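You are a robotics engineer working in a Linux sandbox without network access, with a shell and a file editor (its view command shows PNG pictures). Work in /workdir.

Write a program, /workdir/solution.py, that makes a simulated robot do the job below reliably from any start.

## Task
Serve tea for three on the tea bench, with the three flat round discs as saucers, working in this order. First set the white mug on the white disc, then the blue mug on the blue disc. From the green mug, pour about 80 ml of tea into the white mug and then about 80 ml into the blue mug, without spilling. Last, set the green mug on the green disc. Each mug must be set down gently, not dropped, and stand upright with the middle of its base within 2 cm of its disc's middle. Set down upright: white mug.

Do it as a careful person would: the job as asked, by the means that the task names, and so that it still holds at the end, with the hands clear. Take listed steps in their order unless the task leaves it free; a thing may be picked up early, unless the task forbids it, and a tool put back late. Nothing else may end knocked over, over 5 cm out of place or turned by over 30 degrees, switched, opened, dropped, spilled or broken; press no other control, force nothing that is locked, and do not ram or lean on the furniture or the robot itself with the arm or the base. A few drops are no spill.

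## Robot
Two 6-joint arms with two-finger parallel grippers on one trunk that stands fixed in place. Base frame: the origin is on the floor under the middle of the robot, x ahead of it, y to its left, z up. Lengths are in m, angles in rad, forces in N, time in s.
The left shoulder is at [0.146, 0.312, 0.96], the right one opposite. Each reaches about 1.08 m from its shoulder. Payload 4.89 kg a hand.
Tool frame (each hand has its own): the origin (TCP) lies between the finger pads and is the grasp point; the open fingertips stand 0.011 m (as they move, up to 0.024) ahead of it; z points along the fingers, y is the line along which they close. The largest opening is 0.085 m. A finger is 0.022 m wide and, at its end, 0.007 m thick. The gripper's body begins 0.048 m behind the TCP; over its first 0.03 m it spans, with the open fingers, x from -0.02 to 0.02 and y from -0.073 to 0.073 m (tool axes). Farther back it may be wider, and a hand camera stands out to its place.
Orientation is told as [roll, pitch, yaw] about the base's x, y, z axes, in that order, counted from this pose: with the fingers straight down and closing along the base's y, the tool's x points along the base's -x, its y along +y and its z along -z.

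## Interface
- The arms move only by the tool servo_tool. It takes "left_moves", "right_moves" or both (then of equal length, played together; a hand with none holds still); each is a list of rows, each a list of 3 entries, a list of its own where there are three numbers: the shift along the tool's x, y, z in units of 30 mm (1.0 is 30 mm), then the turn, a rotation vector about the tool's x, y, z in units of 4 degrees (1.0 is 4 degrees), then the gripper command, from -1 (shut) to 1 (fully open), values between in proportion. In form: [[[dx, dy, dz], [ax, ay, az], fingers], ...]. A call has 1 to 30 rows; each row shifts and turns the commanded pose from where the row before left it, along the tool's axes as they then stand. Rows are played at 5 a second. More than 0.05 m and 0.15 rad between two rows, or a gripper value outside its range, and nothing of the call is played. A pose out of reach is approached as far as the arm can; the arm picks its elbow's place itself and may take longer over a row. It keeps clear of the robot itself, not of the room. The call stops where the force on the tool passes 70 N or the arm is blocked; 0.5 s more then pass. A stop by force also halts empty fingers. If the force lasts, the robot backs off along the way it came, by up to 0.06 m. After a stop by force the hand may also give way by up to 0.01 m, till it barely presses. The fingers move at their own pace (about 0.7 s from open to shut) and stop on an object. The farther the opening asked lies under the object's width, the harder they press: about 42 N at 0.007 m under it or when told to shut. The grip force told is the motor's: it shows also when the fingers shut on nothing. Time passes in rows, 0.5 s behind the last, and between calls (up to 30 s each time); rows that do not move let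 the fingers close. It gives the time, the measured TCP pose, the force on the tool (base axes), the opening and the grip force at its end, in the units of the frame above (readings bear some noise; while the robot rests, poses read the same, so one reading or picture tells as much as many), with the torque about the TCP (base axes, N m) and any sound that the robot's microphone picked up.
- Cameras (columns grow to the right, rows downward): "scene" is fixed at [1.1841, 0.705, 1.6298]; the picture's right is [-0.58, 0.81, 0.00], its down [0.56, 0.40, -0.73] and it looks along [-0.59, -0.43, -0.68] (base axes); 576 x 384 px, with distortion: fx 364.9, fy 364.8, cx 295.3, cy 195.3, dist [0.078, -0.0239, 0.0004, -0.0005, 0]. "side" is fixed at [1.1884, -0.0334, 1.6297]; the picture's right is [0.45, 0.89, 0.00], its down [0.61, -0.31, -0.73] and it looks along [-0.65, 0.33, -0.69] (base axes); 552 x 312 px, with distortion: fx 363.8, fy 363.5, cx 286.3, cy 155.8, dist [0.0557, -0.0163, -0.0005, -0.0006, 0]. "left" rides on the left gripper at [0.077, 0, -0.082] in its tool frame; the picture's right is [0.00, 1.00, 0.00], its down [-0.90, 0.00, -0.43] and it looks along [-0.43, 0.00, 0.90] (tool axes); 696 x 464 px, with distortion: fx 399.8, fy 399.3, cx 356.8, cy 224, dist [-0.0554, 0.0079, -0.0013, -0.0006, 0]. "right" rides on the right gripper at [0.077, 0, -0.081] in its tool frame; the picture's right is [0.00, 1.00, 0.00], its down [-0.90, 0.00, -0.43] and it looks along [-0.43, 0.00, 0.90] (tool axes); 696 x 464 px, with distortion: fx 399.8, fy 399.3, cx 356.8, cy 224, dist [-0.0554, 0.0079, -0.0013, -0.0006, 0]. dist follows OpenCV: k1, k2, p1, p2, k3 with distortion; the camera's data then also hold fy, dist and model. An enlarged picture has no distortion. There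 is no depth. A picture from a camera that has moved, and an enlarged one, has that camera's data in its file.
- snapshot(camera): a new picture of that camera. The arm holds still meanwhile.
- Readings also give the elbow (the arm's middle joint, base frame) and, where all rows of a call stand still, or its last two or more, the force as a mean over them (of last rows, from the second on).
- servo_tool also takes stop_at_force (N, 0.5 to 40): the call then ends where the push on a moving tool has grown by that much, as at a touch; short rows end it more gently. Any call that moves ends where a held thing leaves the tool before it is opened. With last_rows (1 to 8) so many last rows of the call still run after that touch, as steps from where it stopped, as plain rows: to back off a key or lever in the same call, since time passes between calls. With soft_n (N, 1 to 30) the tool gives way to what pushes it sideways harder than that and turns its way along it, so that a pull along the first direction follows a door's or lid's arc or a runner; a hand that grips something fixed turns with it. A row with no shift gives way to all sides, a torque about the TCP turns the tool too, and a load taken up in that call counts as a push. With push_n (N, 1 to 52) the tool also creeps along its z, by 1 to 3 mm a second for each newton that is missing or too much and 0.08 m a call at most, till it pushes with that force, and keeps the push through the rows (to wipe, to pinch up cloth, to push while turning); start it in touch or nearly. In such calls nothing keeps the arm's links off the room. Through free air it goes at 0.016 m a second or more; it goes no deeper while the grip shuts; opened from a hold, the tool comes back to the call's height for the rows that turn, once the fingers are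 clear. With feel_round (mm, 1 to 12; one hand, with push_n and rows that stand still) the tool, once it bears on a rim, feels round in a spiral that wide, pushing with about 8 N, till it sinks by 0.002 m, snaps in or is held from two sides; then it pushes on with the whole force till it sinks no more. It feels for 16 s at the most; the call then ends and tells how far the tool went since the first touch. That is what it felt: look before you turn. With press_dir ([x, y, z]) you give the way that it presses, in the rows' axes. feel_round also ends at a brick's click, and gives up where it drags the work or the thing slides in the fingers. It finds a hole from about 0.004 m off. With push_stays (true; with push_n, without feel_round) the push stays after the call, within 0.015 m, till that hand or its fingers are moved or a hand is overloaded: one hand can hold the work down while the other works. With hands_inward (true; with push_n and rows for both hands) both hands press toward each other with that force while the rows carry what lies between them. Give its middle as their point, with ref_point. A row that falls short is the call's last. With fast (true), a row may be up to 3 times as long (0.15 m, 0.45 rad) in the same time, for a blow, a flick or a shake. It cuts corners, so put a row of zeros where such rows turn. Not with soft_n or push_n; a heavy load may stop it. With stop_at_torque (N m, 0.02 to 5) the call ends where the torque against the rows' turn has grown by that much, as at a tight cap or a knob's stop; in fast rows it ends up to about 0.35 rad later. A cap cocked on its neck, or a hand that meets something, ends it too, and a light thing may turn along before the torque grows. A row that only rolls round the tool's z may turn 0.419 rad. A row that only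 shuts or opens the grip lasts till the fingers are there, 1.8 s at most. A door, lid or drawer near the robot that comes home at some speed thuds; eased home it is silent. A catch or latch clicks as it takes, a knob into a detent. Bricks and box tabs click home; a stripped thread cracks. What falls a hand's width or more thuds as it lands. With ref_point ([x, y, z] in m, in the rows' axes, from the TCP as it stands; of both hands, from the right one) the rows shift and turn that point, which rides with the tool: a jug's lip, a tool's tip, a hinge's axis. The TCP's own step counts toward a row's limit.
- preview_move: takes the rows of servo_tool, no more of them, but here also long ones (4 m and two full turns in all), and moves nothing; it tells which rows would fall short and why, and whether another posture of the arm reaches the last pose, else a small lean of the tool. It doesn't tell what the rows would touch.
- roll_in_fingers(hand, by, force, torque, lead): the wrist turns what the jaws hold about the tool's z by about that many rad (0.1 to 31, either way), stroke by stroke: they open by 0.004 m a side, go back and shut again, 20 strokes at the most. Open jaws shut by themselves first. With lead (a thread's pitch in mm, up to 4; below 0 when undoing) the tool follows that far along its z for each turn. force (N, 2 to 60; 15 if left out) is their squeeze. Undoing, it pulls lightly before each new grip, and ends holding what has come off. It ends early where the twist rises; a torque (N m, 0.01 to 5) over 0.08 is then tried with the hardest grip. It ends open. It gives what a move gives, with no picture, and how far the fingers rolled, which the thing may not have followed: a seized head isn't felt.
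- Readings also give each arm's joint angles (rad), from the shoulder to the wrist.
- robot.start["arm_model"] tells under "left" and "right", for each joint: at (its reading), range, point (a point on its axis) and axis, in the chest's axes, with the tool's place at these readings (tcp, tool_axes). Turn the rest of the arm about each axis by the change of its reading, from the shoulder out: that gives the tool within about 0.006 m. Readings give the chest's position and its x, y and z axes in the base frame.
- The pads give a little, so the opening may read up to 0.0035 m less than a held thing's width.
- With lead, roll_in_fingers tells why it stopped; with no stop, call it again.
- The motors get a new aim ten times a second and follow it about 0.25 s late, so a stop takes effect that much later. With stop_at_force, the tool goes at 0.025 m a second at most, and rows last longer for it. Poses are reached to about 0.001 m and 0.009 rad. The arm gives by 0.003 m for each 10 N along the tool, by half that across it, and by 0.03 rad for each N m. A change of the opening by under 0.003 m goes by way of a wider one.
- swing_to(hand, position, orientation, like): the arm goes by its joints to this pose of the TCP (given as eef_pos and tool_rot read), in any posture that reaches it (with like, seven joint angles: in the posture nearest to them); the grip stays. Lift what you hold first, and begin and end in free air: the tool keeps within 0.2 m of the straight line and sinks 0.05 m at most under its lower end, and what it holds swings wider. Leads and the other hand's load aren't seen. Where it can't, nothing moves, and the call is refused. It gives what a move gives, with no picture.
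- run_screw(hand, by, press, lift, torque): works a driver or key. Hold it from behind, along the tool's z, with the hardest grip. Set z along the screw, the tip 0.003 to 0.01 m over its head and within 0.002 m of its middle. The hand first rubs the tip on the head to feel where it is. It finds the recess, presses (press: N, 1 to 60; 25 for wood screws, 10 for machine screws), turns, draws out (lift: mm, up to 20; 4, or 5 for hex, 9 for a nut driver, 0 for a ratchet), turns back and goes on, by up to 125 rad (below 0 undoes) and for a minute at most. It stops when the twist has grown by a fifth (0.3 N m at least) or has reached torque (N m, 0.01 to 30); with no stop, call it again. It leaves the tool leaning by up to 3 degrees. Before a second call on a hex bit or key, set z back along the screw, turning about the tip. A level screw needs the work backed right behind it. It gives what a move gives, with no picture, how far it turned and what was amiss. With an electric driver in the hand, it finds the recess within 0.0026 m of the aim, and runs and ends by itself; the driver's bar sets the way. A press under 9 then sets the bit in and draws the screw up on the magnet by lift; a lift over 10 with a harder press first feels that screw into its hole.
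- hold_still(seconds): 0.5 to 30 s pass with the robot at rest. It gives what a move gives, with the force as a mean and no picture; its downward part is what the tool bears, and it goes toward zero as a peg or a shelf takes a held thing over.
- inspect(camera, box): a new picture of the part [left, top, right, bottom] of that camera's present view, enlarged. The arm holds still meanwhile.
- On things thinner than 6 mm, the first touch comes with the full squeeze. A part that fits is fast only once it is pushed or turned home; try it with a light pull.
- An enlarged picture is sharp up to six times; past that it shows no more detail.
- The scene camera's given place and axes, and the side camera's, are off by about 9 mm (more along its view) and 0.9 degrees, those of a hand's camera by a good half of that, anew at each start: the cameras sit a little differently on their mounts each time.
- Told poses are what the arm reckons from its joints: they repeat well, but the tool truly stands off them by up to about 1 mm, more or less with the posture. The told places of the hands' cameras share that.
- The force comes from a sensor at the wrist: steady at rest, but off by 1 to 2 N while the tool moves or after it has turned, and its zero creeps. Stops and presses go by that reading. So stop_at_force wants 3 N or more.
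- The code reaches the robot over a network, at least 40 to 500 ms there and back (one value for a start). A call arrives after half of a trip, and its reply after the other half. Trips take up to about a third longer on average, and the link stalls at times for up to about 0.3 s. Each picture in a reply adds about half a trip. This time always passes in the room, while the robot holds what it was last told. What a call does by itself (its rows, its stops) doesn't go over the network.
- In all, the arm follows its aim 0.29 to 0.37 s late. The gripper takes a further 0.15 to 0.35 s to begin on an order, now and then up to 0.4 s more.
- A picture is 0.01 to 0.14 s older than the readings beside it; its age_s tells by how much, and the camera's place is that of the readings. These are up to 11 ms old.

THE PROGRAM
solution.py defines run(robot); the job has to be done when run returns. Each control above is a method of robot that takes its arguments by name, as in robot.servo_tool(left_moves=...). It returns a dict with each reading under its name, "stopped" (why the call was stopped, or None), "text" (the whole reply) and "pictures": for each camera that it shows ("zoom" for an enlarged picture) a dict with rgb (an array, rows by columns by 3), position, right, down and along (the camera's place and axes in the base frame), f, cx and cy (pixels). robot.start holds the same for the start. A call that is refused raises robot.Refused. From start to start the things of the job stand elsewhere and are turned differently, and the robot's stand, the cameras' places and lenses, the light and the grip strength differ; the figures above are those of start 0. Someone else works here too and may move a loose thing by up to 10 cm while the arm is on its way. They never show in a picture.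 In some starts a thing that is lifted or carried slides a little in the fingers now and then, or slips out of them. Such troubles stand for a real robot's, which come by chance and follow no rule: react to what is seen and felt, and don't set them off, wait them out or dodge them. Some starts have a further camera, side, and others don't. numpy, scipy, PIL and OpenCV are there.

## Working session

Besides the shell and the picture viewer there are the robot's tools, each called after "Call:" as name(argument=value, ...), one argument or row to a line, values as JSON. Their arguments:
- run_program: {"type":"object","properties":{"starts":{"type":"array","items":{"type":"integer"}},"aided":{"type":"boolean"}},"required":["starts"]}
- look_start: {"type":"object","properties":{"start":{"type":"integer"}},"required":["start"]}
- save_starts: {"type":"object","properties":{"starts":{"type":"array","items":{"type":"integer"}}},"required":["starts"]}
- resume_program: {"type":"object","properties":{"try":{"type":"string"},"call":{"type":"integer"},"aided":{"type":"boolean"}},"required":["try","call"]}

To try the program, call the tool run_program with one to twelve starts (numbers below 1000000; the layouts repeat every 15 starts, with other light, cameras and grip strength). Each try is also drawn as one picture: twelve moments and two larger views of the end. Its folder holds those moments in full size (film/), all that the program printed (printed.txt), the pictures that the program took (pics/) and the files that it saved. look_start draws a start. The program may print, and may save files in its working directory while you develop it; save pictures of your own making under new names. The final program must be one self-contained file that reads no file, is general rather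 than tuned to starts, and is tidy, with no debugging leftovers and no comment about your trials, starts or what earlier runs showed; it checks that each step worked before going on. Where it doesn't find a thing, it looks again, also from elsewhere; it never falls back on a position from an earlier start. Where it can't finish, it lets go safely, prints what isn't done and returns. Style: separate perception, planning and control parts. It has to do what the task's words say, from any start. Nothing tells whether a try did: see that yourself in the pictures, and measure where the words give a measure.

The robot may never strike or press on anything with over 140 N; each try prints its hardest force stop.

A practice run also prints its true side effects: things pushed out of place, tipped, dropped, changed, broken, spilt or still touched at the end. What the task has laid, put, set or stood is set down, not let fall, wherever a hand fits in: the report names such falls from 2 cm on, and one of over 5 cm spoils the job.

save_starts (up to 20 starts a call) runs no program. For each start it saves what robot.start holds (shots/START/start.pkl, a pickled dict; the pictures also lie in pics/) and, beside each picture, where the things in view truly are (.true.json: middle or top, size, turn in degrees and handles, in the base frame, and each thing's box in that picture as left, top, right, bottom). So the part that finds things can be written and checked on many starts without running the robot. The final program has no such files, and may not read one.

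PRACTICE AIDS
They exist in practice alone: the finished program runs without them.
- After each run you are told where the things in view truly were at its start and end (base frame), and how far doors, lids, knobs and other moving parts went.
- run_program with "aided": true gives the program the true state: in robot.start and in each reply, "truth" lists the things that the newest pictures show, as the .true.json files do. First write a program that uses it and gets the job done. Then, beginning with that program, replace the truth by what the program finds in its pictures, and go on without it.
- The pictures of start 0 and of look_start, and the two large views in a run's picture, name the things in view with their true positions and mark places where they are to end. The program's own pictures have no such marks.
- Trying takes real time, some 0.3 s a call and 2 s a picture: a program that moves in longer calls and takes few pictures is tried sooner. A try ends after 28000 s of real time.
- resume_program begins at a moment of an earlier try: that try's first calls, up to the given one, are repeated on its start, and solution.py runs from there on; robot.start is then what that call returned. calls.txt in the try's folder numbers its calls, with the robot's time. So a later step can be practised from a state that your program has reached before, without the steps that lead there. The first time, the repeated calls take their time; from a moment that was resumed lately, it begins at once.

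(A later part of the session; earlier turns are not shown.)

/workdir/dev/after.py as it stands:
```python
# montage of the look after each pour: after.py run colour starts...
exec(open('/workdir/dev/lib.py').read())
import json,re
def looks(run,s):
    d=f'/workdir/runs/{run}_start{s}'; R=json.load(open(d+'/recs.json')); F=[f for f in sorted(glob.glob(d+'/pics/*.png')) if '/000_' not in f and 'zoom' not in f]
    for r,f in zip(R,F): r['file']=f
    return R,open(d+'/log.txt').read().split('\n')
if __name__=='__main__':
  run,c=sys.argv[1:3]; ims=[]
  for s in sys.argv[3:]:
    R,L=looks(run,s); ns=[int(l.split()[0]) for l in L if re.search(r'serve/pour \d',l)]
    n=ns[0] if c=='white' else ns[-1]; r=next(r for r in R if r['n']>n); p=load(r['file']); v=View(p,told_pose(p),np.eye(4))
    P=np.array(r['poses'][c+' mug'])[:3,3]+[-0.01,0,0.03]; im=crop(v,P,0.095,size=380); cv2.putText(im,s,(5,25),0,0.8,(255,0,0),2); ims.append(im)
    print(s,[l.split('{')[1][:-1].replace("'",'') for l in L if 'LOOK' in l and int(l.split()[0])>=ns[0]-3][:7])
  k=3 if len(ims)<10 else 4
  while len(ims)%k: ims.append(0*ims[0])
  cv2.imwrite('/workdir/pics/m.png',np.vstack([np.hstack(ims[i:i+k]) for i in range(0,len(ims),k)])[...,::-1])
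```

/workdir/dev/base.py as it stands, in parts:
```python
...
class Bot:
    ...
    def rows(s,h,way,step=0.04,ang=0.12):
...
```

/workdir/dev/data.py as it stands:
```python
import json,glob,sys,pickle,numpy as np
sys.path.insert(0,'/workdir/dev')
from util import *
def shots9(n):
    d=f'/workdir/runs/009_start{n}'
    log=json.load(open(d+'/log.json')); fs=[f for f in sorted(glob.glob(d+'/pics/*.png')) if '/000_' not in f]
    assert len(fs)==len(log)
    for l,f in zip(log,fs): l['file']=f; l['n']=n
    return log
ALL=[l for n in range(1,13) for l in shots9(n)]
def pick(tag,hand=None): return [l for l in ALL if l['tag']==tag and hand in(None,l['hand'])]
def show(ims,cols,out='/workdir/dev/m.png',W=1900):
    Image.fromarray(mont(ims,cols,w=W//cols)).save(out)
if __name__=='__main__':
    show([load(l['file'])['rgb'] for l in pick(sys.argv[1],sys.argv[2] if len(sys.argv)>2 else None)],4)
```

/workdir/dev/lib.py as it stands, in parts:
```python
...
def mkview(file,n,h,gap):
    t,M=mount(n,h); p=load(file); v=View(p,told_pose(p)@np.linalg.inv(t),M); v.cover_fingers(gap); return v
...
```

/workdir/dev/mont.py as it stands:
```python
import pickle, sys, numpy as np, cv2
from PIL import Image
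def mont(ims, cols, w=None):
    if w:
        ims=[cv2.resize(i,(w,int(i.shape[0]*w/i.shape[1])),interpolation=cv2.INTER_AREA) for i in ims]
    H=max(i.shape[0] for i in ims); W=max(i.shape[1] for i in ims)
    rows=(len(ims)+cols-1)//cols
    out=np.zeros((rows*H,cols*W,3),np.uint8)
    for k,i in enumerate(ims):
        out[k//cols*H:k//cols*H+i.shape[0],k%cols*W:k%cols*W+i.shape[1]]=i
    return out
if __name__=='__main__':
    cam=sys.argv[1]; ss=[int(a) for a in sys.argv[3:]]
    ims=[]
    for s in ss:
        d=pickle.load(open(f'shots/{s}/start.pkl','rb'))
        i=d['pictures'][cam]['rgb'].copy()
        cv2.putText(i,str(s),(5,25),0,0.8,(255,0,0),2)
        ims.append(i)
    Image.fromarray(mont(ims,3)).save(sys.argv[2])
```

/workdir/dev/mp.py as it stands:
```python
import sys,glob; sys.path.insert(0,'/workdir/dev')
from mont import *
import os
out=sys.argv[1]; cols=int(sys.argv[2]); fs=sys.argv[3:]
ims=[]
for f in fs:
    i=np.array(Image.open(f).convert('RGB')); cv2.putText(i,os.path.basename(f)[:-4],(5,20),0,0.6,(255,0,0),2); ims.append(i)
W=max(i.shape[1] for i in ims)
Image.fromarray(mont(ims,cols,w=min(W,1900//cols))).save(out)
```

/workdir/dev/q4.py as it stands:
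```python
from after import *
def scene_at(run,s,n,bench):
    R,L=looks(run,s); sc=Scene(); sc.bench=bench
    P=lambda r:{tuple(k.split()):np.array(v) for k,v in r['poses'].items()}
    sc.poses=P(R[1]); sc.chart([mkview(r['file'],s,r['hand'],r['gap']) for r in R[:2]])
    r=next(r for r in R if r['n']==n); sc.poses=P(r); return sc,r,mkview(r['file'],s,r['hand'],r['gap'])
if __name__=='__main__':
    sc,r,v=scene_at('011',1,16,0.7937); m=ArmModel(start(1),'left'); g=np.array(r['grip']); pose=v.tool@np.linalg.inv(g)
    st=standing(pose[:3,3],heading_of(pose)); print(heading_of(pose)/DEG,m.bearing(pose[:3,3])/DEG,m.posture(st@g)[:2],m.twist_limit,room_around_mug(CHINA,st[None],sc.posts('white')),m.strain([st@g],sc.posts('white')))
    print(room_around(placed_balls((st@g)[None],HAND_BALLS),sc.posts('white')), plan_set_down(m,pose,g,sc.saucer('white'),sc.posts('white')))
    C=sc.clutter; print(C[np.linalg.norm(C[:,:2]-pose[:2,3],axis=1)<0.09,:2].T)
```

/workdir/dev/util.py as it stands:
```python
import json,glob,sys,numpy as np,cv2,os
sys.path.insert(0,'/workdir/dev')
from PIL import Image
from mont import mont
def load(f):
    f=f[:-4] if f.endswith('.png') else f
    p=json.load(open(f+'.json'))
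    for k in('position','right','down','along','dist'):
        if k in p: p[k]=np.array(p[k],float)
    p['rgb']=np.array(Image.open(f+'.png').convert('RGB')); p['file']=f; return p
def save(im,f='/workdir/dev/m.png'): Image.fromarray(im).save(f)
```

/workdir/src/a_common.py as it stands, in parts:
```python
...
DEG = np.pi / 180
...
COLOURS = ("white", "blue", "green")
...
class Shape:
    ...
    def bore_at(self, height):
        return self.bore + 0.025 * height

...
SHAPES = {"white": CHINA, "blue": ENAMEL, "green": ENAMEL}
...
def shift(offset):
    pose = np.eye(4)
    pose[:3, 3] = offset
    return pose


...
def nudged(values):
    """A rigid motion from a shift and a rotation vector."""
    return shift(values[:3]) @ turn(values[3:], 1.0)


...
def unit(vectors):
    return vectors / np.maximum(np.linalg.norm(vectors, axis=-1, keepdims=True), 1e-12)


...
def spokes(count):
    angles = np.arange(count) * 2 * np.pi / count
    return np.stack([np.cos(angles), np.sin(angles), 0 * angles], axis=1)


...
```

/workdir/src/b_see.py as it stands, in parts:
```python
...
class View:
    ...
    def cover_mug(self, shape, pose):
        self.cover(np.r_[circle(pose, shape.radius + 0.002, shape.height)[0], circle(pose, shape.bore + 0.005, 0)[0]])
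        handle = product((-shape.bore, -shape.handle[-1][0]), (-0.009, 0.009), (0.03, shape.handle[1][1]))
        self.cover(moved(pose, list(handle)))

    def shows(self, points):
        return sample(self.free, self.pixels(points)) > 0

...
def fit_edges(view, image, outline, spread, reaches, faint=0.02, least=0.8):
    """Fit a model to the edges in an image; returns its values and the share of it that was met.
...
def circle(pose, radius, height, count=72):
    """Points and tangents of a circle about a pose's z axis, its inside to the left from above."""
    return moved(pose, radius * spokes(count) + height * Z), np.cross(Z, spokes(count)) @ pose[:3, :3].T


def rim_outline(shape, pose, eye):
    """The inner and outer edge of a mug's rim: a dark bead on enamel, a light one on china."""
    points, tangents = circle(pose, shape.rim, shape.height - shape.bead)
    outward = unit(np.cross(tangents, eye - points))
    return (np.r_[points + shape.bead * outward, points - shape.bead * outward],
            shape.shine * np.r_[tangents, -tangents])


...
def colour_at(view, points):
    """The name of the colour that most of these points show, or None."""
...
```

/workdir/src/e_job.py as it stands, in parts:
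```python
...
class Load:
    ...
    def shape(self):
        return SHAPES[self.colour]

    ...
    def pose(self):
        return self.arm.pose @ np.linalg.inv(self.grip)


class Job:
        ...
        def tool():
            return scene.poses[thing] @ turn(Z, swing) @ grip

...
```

```bash
cd /workdir; grep -v truth runs/014_start13/log.txt | cut -c1-170 | sed -n 6,28p; echo; grep -n "serve/pour [0-9]" runs/014_start19/log.txt | cut -c1-60; awk '/serve\/pour [0-9]/{p=1} p' runs/014_start19/log.txt | grep -v HELD| cut -c1-170 | sed -n 5,36p; cat dev/q5.py; ls runs/014_start13/pics | grep png | head -16 | tr '\n' ' '
```

```text
6 16.1 right search/travel/follow 15 [0.5645, 0.0005, 1.2179] gap 0.0853 0.0 [0.7, 0.1, 1.2] 
7 16.1   LOOK bench 0.7997 bm[847 273 804] wd[773 -43 805] wm[964 -10 800] {}
8 20.8 right place/take/make_way/travel/follow 14 [0.5002, -0.5003, 1.2173] gap 0.0853 0.1 [1.4, 0.7, 1.6] 
9 25.1 left place/take/travel 16 [0.5632, 0.5592, 1.2188] gap 0.0853 0.0 [3.0, 1.7, -0.6] 
10 30.1 left place/take/travel/follow 20 [0.8504, -0.0078, 0.9836] gap 0.0853 0.1 [3.6, 2.2, -0.2] 
11 30.1   LOOK bench 0.8001 wm[960 -11 800] {}
12 33.1 left place/take/follow 6 [0.8456, -0.012, 0.9037] gap 0.0472 0.1 [5.1, 1.9, -0.2] 
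13 33.1   LOOK bench 0.8013 wm[930 -89 802] {}
14 36.6 left place/take/travel/follow 8 [0.8444, -0.0113, 1.1315] gap 0.0472 0.0 [4.1, 2.2, -1.2] 
15 39.4 left place/take/travel/follow 9 [0.8339, -0.0854, 1.003] gap 0.0853 0.2 [3.6, 1.6, -0.9] 
16 39.4   LOOK bench 0.8005 wd[771 -45 807] wm[931 -89 800] {}
17 42.4 left place/take/follow 6 [0.8331, -0.0872, 0.9216] gap 0.0472 0.1 [3.5, 0.7, -0.3] 
18 42.4   LOOK bench 0.8009 wd[771 -45 807] wm[930 -89 801] {}
19 46.1 left place/take/feel_to 10 [0.8611, -0.0877, 0.8819] gap 0.0472 0.1 [-0.5, 0.7, -0.4] 
20 48.0 left place/take/open_to 1 [0.8614, -0.0875, 0.8815] gap 0.0136 21.0 [0.2, 2.0, 0.1] 
21 50.1 left place/take/follow 5 [0.8609, -0.088, 0.8996] gap 0.0136 20.9 [0.0, 1.3, -3.4] 
22 50.1   LOOK bench 0.8009 {}
22 50.1   HELD white [-1.1 -0.1  3.1] [0.2 2.1 0.1] tea 0
23 53.2 left place/bring_over/carry/carry/follow/cut 6 [0.7655, -0.0631, 0.8963] gap 0.0136 20.9 [0.8, 0.7, -3.7] 
24 55.0 left place/bring_over/carry/carry/follow/cut 2 [0.7656, -0.0632, 0.8964] gap 0.0304 0.1 [0.4, 0.2, -1.4] 
25 56.2 left place/bring_over/carry/carry/follow/cut 1 [0.7474, -0.0632, 0.9201] gap 0.0304 0.1 [0.0, 1.3, -1.1] 
26 58.1 left place/bring_over/carry/carry/follow/cut 1 [0.7472, -0.063, 0.9205] gap 0.0 16.7 [0.2, 0.6, -0.4] 
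27 60.0 left free_hand/release/open_to 1 [0.7472, -0.063, 0.9206] gap 0.0476 0.1 [-0.1, 0.8, -0.7] 

161:113 198.7 left serve/pour 23 [0.6148, 0.1031, 1.0025] ga
116 202.7   LOOK bench 0.7997 bm[792 224 805] wd[691  58 806] wm[692  56 806] {'green': 140.3, 'white': 80.2}
117 205.5 left serve/carry/carry/follow 7 [0.6591, 0.1959, 0.9857] gap 0.0128 36.4 [1.1, 0.4, -3.4] 
117 205.5       truth enamel mug [0.698, 0.155, 0.957] 133.0 0
118 205.5   LOOK bench 0.8 bd[790 223 805] bm[792 223 805] wm[691  57 807] {'green': 140.3}
119 209.6 left free_hand/bring_over/carry/carry/follow 13 [0.6248, 0.1965, 0.8873] gap 0.0128 37.0 [0.4, 0.7, -2.5] 
119 209.6       truth enamel mug [0.676, 0.175, 0.858] 158.0 0
120 209.6   LOOK bench 0.8 {'green': 140.3}
121 211.5 left free_hand/set_down/follow 3 [0.6245, 0.1969, 0.889] gap 0.0128 37.0 [0.8, -0.6, -3.4] 
121 211.5       truth enamel mug [0.676, 0.176, 0.86] 158.0 0
122 214.4 left free_hand/set_down/feel_to 10 [0.6235, 0.1978, 0.8692] gap 0.0128 36.8 [1.0, 0.2, -0.1] stopped in row 10 (left hand): the force on the tool changed by as 
122 214.4       truth enamel mug [0.675, 0.177, 0.84] 158.0 1
123 216.0 left free_hand/set_down/release/open_to 1 [0.6234, 0.1978, 0.8692] gap 0.0477 0.1 [-0.2, 0.6, 0.8] 
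124 217.8 left free_hand/set_down/release/follow 5 [0.5876, 0.2116, 0.9015] gap 0.0477 0.1 [0.6, 0.9, 0.4] 
125 217.8   LOOK bench 0.8001 bm[689 170 800] wd[691  58 806] {'blue': 140.3}
126 220.7 left search/travel/follow 8 [0.5884, 0.2119, 1.1294] gap 0.0477 0.0 [0.1, 1.1, 0.8] 
127 223.7 left search/travel/follow 11 [0.5633, 0.5601, 1.2204] gap 0.0853 0.0 [0.0, 0.7, 1.0] 
128 223.7   LOOK bench 0.8003 bd[790 223 805] bm[791 224 808] gd[689 599 805] gm[689 171 802] {'green': 146.0}
129 228.0 left serve/take/travel/follow 14 [0.5927, 0.2084, 0.9897] gap 0.0853 0.2 [-0.8, 0.5, 0.8] 
130 228.0   LOOK bench 0.7996 bm[792 223 805] gm[689 170 800] wd[691  58 806] wm[692  56 806] {'green': 141.2, 'white': 84.7}
131 230.5 left serve/take/follow 6 [0.5932, 0.2092, 0.9067] gap 0.0473 0.0 [0.0, 0.7, 1.0] 
132 230.5   LOOK bench 0.7998 bm[690 170 800] wd[691  58 806] {'blue': 140.3}
133 233.3 left search/travel/follow 8 [0.5927, 0.2092, 1.129] gap 0.0473 0.1 [-0.1, 0.7, -0.1] 
134 236.3 left search/travel/follow 11 [0.5622, 0.5596, 1.2209] gap 0.0853 0.0 [-0.2, 0.1, 0.5] 
135 236.3   LOOK bench 0.7999 bd[790 223 805] bm[791 224 808] gd[689 599 805] gm[689 171 802] {'green': 146.9}
136 240.5 left serve/take/travel/follow 14 [0.5828, 0.2142, 0.9751] gap 0.0853 0.1 [-0.1, -0.2, 1.7] 
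137 240.5   LOOK bench 0.7998 bm[689 170 800] wd[690  58 807] wm[693  56 806] {'blue': 140.3}
138 244.7 left search/travel/follow 14 [0.5636, 0.5606, 1.219] gap 0.0853 0.1 [0.1, 0.1, 0.1] 
139 244.7   LOOK bench 0.7998 bd[790 223 805] bm[790 224 808] gd[689 599 805] gm[689 171 801] {'green': 146.9}
140 248.9 left serve/take/travel/follow 14 [0.5998, 0.2062, 0.9941] gap 0.0853 0.1 [-0.3, 0.8, 0.5] 
141 248.9   LOOK bench 0.7995 bm[792 224 805] gm[690 170 800] wd[691  58 806] wm[693  56 806] {'green': 142.2, 'white': 83.9}
142 251.3 left serve/take/follow 6 [0.6006, 0.2072, 0.9125] gap 0.0473 0.1 [-0.7, 1.1, 0.7] 
143 251.3   LOOK bench 0.7998 bm[690 171 800] wd[691  58 806] {'blue': 143.1}
from q4 import *
ims=[]
for a in sys.argv[1:]:
    run,s,n,c,k=a.split(':'); s=int(s); n=int(n)
    sc,r,v=scene_at(run,s,n,0.8); DBG.clear(); sc.ranges={k:9. for k in sc.poses}; old=sc.poses[c,k]
    if r['held']: v.cover_mug(SHAPES[r['held']],v.tool@np.linalg.inv(r['grip']))
    seen=sc.update(v,r['held']); print(a,(c,k) in seen,old[:3,3]*1000,sc.poses[c,k][:3,3]*1000); print([(d[0],d[1],round(float(d[2]),2),round(float(d[3]),2)) for d in DBG if isinstance(d,tuple) and d[0].startswith(c)][:3])
    z=SHAPES[c].height*(k=="mug"); ims.append(crop(v,old[:3,3]+z*Z-0.02*X,0.08,[v.pixels(circle(sc.poses[c,k],0.0495 if k=="disc" else SHAPES[c].radius,z,24)[0]),v.pixels(handle_points(SHAPES[c],[sc.poses[c,k]],0)[0])],size=330))
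cv2.imwrite('/workdir/pics/m.png',np.hstack(ims)[...,::-1])
000_left.png 000_right.png 000_scene.png 000_side.png 005_left.png 009_right.png 015_left.png 017_left.png 021_left.png 024_left.png 029_left.png 038_left.png 042_left.png 048_left.png 050_right.png 057_left.png 
```

```bash
cd /workdir; grep -v truth runs/014_start13/log.txt | cut -c1-120 | sed -n 29,48p | grep -B1 LOOK | grep -v '^--'; cat > dev/pk.py <<'EOF'
from after import *
fs=[]
for a in sys.argv[1:]:
    run,s,n=a.split(':'); R,L=looks(run,s); fs.append(next(r for r in R if r['n']>=int(n))['file'])
import subprocess; subprocess.run(['python','/workdir/dev/mp.py','/workdir/pics/m.png','2']+fs)
EOF
cd dev; python pk.py 014:13:29 014:13:34 014:13:38 014:19:125 014:19:130 014:19:137; cat q4.py reg.py
```

```text
28 62.1 left free_hand/release/follow 5 [0.718, -0.0635, 0.9611] gap 0.0476 0.2 [-0.3, 1.3, -1.5] 
29 62.1   LOOK bench 0.8022 wd[770 -45 806] wm[846 -70 806] {}
31 67.5 left place/take/travel/follow 7 [0.7369, -0.0619, 0.9966] gap 0.0853 0.1 [0.0, 1.2, -0.6] 
32 67.5   LOOK bench 0.8035 wd[770 -45 807] {}
35 79.1 left search/travel/follow 17 [0.5658, 0.5606, 1.2177] gap 0.0853 0.0 [-7.7, -3.5, 1.0] 
36 79.1   LOOK bench 0.8015 bd[646 247 809] bm[847 273 804] gd[677 678 807] gm[826 650 804] {'green': 215.9}
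37 83.8 right search/travel/follow 14 [0.5619, 0.0007, 1.2184] gap 0.0853 0.0 [1.2, 0.2, 1.0] 
38 83.8   LOOK bench 0.8014 bm[847 273 804] wd[770 -45 807] wm[853 -70 799] {}
41 98.1 left place/take/travel/follow 21 [0.7456, -0.0641, 0.9918] gap 0.0853 0.1 [0.4, 2.0, 0.3] 
42 98.1   LOOK bench 0.7998 wd[770 -45 806] wm[847 -69 798] {}
43 101.1 left place/take/follow 6 [0.7368, -0.0633, 0.9082] gap 0.0472 0.0 [-0.2, 1.3, -0.4] 
44 101.1   LOOK bench 0.7996 wd[770 -45 806] {}
from after import *
def scene_at(run,s,n,bench):
    R,L=looks(run,s); sc=Scene(); sc.bench=bench
    P=lambda r:{tuple(k.split()):np.array(v) for k,v in r['poses'].items()}
    sc.poses=P(R[1]); sc.chart([mkview(r['file'],s,r['hand'],r['gap']) for r in R[:2]])
    r=next(r for r in R if r['n']==n); sc.poses=P(r); return sc,r,mkview(r['file'],s,r['hand'],r['gap'])
if __name__=='__main__':
    sc,r,v=scene_at('011',1,16,0.7937); m=ArmModel(start(1),'left'); g=np.array(r['grip']); pose=v.tool@np.linalg.inv(g)
    st=standing(pose[:3,3],heading_of(pose)); print(heading_of(pose)/DEG,m.bearing(pose[:3,3])/DEG,m.posture(st@g)[:2],m.twist_limit,room_around_mug(CHINA,st[None],sc.posts('white')),m.strain([st@g],sc.posts('white')))
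    print(room_around(placed_balls((st@g)[None],HAND_BALLS),sc.posts('white')), plan_set_down(m,pose,g,sc.saucer('white'),sc.posts('white')))
    C=sc.clutter; print(C[np.linalg.norm(C[:,:2]-pose[:2,3],axis=1)<0.09,:2].T)
# replay logged looks with perturbed priors
from after import *
rng=np.random.default_rng(0); bad=0; tot=0
def rmount(run,s,h):
    if s<20: return mount(s,h)
for d in sorted(sum([glob.glob(f'/workdir/runs/{r}_start*') for r in sys.argv[1:]],[])):
    run,s=d.split('/')[-1].split('_start'); s=int(s); R,L=looks(run,s)
    if run=='011' and s in (2,8,9): R=R[:30]
    for r in R[2:]:
        v=mkview(r['file'],s,r['hand'],r['gap']); T={tuple(k.split()):np.array(p) for k,p in r['poses'].items()}
        if r['held']: v.cover_mug(SHAPES[r['held']],v.tool@np.linalg.inv(r['grip']))
        vis={k:v.shows(circle(p,0.047,SHAPES[k[0]].height)[0]).mean() for k,p in T.items() if k[1]=='mug' and k[0]!=r['held']}
        sc=Scene(); sc.bench=0.8+rng.uniform(-.007,.007); b0=sc.bench
        sc.poses={k:shift(np.r_[rng.normal(size=2)*0.002,0])@p for k,p in T.items()}; sc.ranges={k:9. for k in T}
        seen=sc.update(v,r['held'])
        for k in T:
            if k in seen:
                e,a=apart(sc.poses[k],T[k]); tot+=1; dist=np.linalg.norm(T[k][:3,3]-v.eye)
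                if e>0.002+0.012*dist or (k[1]=='mug' and a>7*DEG): print(run,s,r['n'],k,'err',(sc.poses[k][:3,3]-T[k][:3,3])*1000,round(a/DEG),round(dist,2))
            elif vis.get(k,0)>0.85: print(run,s,r['n'],k,'MISS',round(vis[k],2),round(b0,4),round(np.linalg.norm(T[k][:3,3]-v.eye),2))
print(tot)
```

View /workdir/pics/m.png

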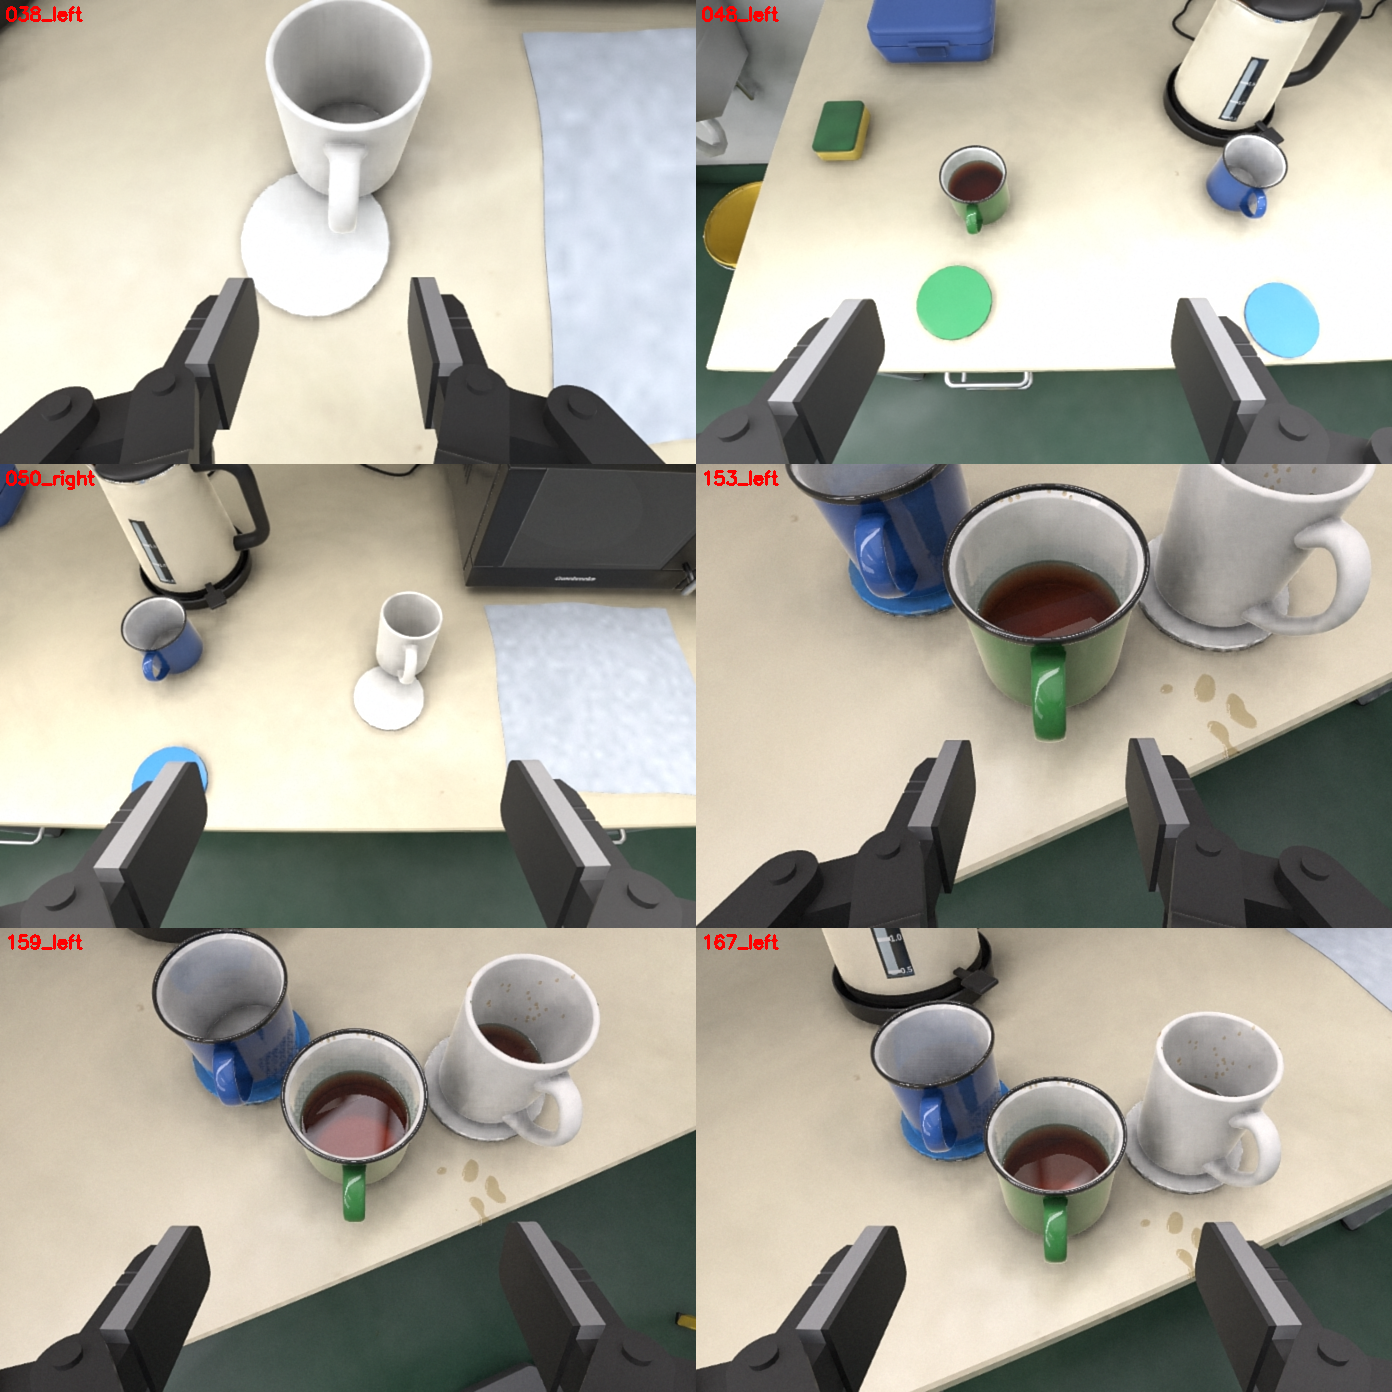

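```bash
cd /workdir/dev; cat lib.py; cat > q6.py <<'EOF'
from after import *
import collections
def wall(shape,pose,eye):
    out=spokes(48); facing=out@unit((eye-pose[:3,3])*(1,1,0))>0.4
    return np.concatenate([pose[:3,3]+(shape.bore_at(h)+0.003)*out[facing]+h*Z for h in (0.02,0.035,0.05)])
C=collections.Counter(); rows=[]
for d in sorted(sum([glob.glob(f'/workdir/runs/{r}_start*') for r in ('011','013','014')],[])):
    run,s=d.split('/')[-1].split('_start'); s=int(s); R,L=looks(run,s)
    if run=='014' and s==13: R=R[:24]
    for r in R[:42]:
        v=mkview(r['file'],s,r['hand'],r['gap']); T={tuple(k.split()):np.array(p) for k,p in r['poses'].items()}
        if r['held']: v.cover_mug(SHAPES[r['held']],v.tool@np.linalg.inv(r['grip']))
        for c in COLOURS:
            if c==r['held'] or (c,'mug') not in T: continue
            P=T[c,'mug']; sh=SHAPES[c]
            if v.shows(circle(P,0.047,sh.height)[0]).mean()<0.7: continue
            w=colour_at(v,wall(sh,P,v.eye)); C[c,w]+=1; dist=np.linalg.norm(P[:3,3]-v.eye)
            if w!=c and c!='white': print(run,s,r['n'],c,w,round(dist,2),end=' | ')
            top=P[:3,3]+sh.height*Z; o=[]
            for t in (1e-5,0.05):
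                val,met=fit_edges(v,v.pale,lambda x: rim_outline(sh,shift(top)@nudged(np.r_[x,0])@shift(-sh.height*Z),v.eye),[.01,.01,.004,t,t],(8,5,3,2,2)); o+=[met]
            rows.append((int(run),s,r['n'],COLOURS.index(c),dist,*o,np.linalg.norm(val[3:])/DEG))
print(C); A=np.array(rows); np.save('/tmp/A.npy',A)
np.set_printoptions(precision=2,suppress=True,linewidth=150)
print(A[(A[:,7]>2.5)&(A[:,6]>0.5)][:40]); print(np.percentile(A[:,5],[1,5,25,50]),np.percentile(A[:,7],[50,90,99]))
EOF
grep -n "def mount" -A8 lib.py util.py | head -5
```

```text
import sys,glob,pickle; sys.path.insert(0,'/workdir/dev')
from data import *
DBG=[]
exec(''.join(open(f).read() for f in sorted(glob.glob('/workdir/src/*.py'))))
def start(n): return pickle.load(open(f'/workdir/shots/{n}/start.pkl','rb'))
def toolpose(pos,rot):
    p=shift(pos); p[:3,:3]=Rotation.from_euler('xyz',rot).as_matrix()@FINGERS_DOWN; return p
def toldmount(s,h): return np.linalg.inv(toolpose(s[h+'_eef_pos'],s[h+'_tool_rot']))@told_pose(s['pictures'][h])
def tmug(t,c):
    h=(t['yaw']-180)*DEG; o=0.019 if c=='white' else 0.016
    return standing([t['centre'][0]+o*np.cos(h),t['centre'][1]+o*np.sin(h),t['centre'][2]-SHAPES[c].height/2+(0.0005 if c=='white' else 0)],wrapped(h))
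def dots(im,px,col=(255,0,0),k=1,o=(0,0),r=1):
    for u,v in np.reshape(px,(-1,2)):
        cv2.circle(im,(int(((u-o[0]+.5)*k-.5)*16),int(((v-o[1]+.5)*k-.5)*16)),r*16,col,-1,cv2.LINE_AA,4)
    return im
np.set_printoptions(precision=2,suppress=True,linewidth=170)
import os
_MF='/workdir/dev/mounts.pkl'
_M=pickle.load(open(_MF,'rb')) if os.path.exists(_MF) else {}
def mount(n,h):
    if (n,h) not in _M:
        s=start(n); t=toldmount(s,h); _M[n,h]=(t,fit_mount(s['pictures'][h],t)); pickle.dump(_M,open(_MF,'wb'))
    return _M[n,h]
def mkview(file,n,h,gap):
    t,M=mount(n,h); p=load(file); v=View(p,told_pose(p)@np.linalg.inv(t),M); v.cover_fingers(gap); return v
def lview(l): return mkview(l['file'],l['n'],l['hand'],l['gap'])
def crop(v,P,half,px=None,size=470,cols=None):
    c=v.pixels(P); r=int(half*v.picture['f']/np.linalg.norm(P-v.eye)); x,y=(c-r).astype(int)
    im=np.pad(v.picture['rgb'],((600,600),(600,600),(0,0)))[y+600:y+600+2*r,x+600:x+600+2*r]; k=size/(2*r)
    im=cv2.resize(im,(size,size),interpolation=cv2.INTER_CUBIC)
    for p,col in zip(px or [],cols or [(255,0,0),(0,0,255),(255,160,0),(255,0,255)]): dots(im,p,col,k,(x,y))
    return im
lib.py:20:def mount(n,h):
lib.py-21-    if (n,h) not in _M:
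lib.py-22-        s=start(n); t=toldmount(s,h); _M[n,h]=(t,fit_mount(s['pictures'][h],t)); pickle.dump(_M,open(_MF,'wb'))
lib.py-23-    return _M[n,h]
lib.py-24-def mkview(file,n,h,gap):
```

Call:
save_starts(
  starts=[20,21,22,23,24,25,26,27,28,29,32,34],
)

```text
shots/20: start.pkl, pics/000_scene.true.json, pics/000_right.true.json, pics/000_left.true.json, pics/000_side.true.json
shots/21: start.pkl, pics/000_scene.true.json, pics/000_right.true.json, pics/000_left.true.json, pics/000_side.true.json
shots/22: start.pkl, pics/000_scene.true.json, pics/000_right.true.json, pics/000_left.true.json, pics/000_side.true.json
shots/23: start.pkl, pics/000_scene.true.json, pics/000_right.true.json, pics/000_left.true.json, pics/000_side.true.json
shots/24: start.pkl, pics/000_scene.true.json, pics/000_right.true.json, pics/000_left.true.json, pics/000_side.true.json
shots/25: start.pkl, pics/000_scene.true.json, pics/000_right.true.json, pics/000_left.true.json, pics/000_side.true.json
shots/26: start.pkl, pics/000_scene.true.json, pics/000_right.true.json, pics/000_left.true.json, pics/000_side.true.json
shots/27: start.pkl, pics/000_scene.true.json, pics/000_right.true.json, pics/000_left.true.json, pics/000_side.true.json
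shots/28: start.pkl, pics/000_scene.true.json, pics/000_right.true.json, pics/000_left.true.json, pics/000_side.true.json
shots/29: start.pkl, pics/000_scene.true.json, pics/000_right.true.json, pics/000_left.true.json, pics/000_side.true.json
shots/32: start.pkl, pics/000_scene.true.json, pics/000_right.true.json, pics/000_left.true.json, pics/000_side.true.json
shots/34: start.pkl, pics/000_scene.true.json, pics/000_right.true.json, pics/000_left.true.json, pics/000_side.true.json
```

```bash
cd /workdir/dev; time python q6.py 2>&1 | cut -c1-1800
```

```text
011 0 3 green white 0.56 | 011 0 25 blue white 0.33 | 011 0 27 blue None 0.25 | 011 0 41 green white 0.33 | 011 0 43 green None 0.25 | 011 1 41 blue white 0.31 | 011 1 43 blue white 0.24 | 011 1 57 green None 0.31 | 011 1 73 blue white 0.31 | 011 1 80 blue white 0.31 | 011 1 90 blue None 0.61 | 011 1 92 blue white 0.59 | 011 11 42 blue white 0.31 | 011 11 44 blue white 0.24 | 011 11 55 blue white 0.24 | 011 11 59 green None 0.31 | 011 11 61 green None 0.23 | 011 11 93 blue None 0.61 | 011 12 41 blue white 0.33 | 011 12 43 blue white 0.25 | 011 12 58 green white 0.32 | 011 2 10 green None 0.32 | 011 2 25 green None 0.32 | 011 2 27 green None 0.25 | 011 2 38 green None 0.25 | 011 2 40 green None 0.32 | 011 2 42 green None 0.24 | 011 2 55 blue None 0.35 | 011 2 55 green white 0.32 | 011 2 57 green None 0.24 | 011 2 70 green white 0.31 | 011 2 72 green None 0.23 | 011 2 83 green None 0.24 | 011 2 85 green None 0.31 | 011 2 100 green None 0.32 | 011 2 102 green None 0.24 | 011 2 117 green None 0.32 | 011 2 119 green None 0.24 | 011 2 130 green None 0.24 | 011 3 3 green white 0.53 | 011 3 31 blue white 0.31 | 011 3 33 blue white 0.24 | 011 3 48 green white 0.31 | 011 3 50 green None 0.24 | 011 3 81 blue white 0.62 | 011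 4 27 blue white 0.32 | 011 4 29 blue white 0.22 | 011 4 32 blue white 0.32 | 011 4 32 green None 0.34 | 011 4 34 blue white 0.24 | 011 4 48 green None 0.31 | 011 4 50 green None 0.24 | 011 5 27 blue white 0.31 | 011 5 29 blue white 0.24 | 011 5 34 blue white 0.32 | 011 5 36 blue white 0.24 | 011 5 50 green white 0.31 | 011 5 52 green None 0.24 | 011 5 66 blue None 0.31 | 011 5 72 blue None 0.31 | 011 6 6 blue white 0.58 | 011 6 26 blue white 0.32 | 011 6 31 blue white 0.32 | 011 6 33 blue white 0.25 | 011 6 48 green white 0.32 | 011 7 29 blue white 0.32 | 011 
[[11.    1.    3.    2.    0.61  0.79  0.75  4.02]
 [11.   12.    4.    2.    0.65  0.76  0.76  3.75]
 [11.   12.   17.    2.    0.65  0.74  0.75  3.81]
 [11.    2.    4.    2.    0.6   0.91  0.74  4.52]
 [11.    4.    3.    2.    0.65  0.74  0.78  3.95]
 [11.    5.    3.    2.    0.66  0.75  0.79  3.69]
 [11.    5.   32.    2.    0.66  0.73  0.78  3.25]
 [11.    6.    3.    2.    0.6   0.91  0.76  4.66]
 [11.    7.    3.    2.    0.62  0.75  0.73  4.18]
 [13.   20.    3.    2.    0.67  0.74  0.76  3.57]
 [13.   20.   32.    2.    0.67  0.75  0.79  3.44]
 [13.   21.    4.    2.    0.59  0.92  0.76  4.68]
 [13.   21.   15.    2.    0.59  0.91  0.75  4.65]
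 [13.   22.    4.    2.    0.63  0.84  0.76  4.06]
 [13.   23.    3.    2.    0.58  0.92  0.73  5.5 ]
 [13.   25.    4.    2.    0.64  0.83  0.77  4.2 ]
 [13.   26.    4.    2.    0.6   0.87  0.72  5.79]
 [13.   27.    4.    2.    0.63  0.76  0.76  3.77]
 [13.   27.   17.    2.    0.64  0.77  0.77  3.85]
 [13.   28.    3.    2.    0.61  0.92  0.76  4.56]
 [13.   29.    3.    2.    0.63  0.76  0.74  4.33]
 [13.   32.    3.    2.    0.59  0.93  0.76  4.62]
 [13.   34.    4.    2.    0.65  0.78  0.75  3.82]
 [14.   13.   32.    0.    0.32  0.52  0.77  6.72]
 [14.   13.   36.    2.    0.6   0.92  0.75  4.4 ]
 [14.   13.   38.    0.    0.61  0.71  0.99  5.71]
 [14.   13.   42.    0.    0.32  0.47  0.93  6.42]
 [14.   13.   44.    0.    0.25  0.32  0.97  6.28]
 [14.   13.   48.    2.    0.6   0.9   0.74  4.34]
 [14.   13.   50.    0.    0.61  0.71  0.98  5.36]
 [14.   13.   54.    0.    0.32  0.52  0.69  6.76]
 [14.   13.   58.    2.    0.6   0.92  0.75  4.42]
 [14.   13.   60.    0.    0.61  0.78  0.99  5.34]
 [14.   13.   64.    0.    0.33  0.5   0.92  6.05]
 [14.   13.   68.    2.    0.6   0.92  0.75  4.45]
 [14.   13.   70.    0.    0.61  0.73  0.98  5.49]
 [14.   13.   74.    0.    0.32  0.58  0.9   6.3 ]
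 [14.   13.   80.    2.    0.6   0.9   0.76  4.09]
 [14.   14.    3.    2.    0.62  0.78  0.76  3.51]
 [14.   19.    3.    2.    0.65  0.8   0.77  3.83]]
[0.44 0.77 0.9  0.95] [0.55 1.18 5.5 ]
real	0m36.832s
user	0m34.440s
sys	0m1.908s
```

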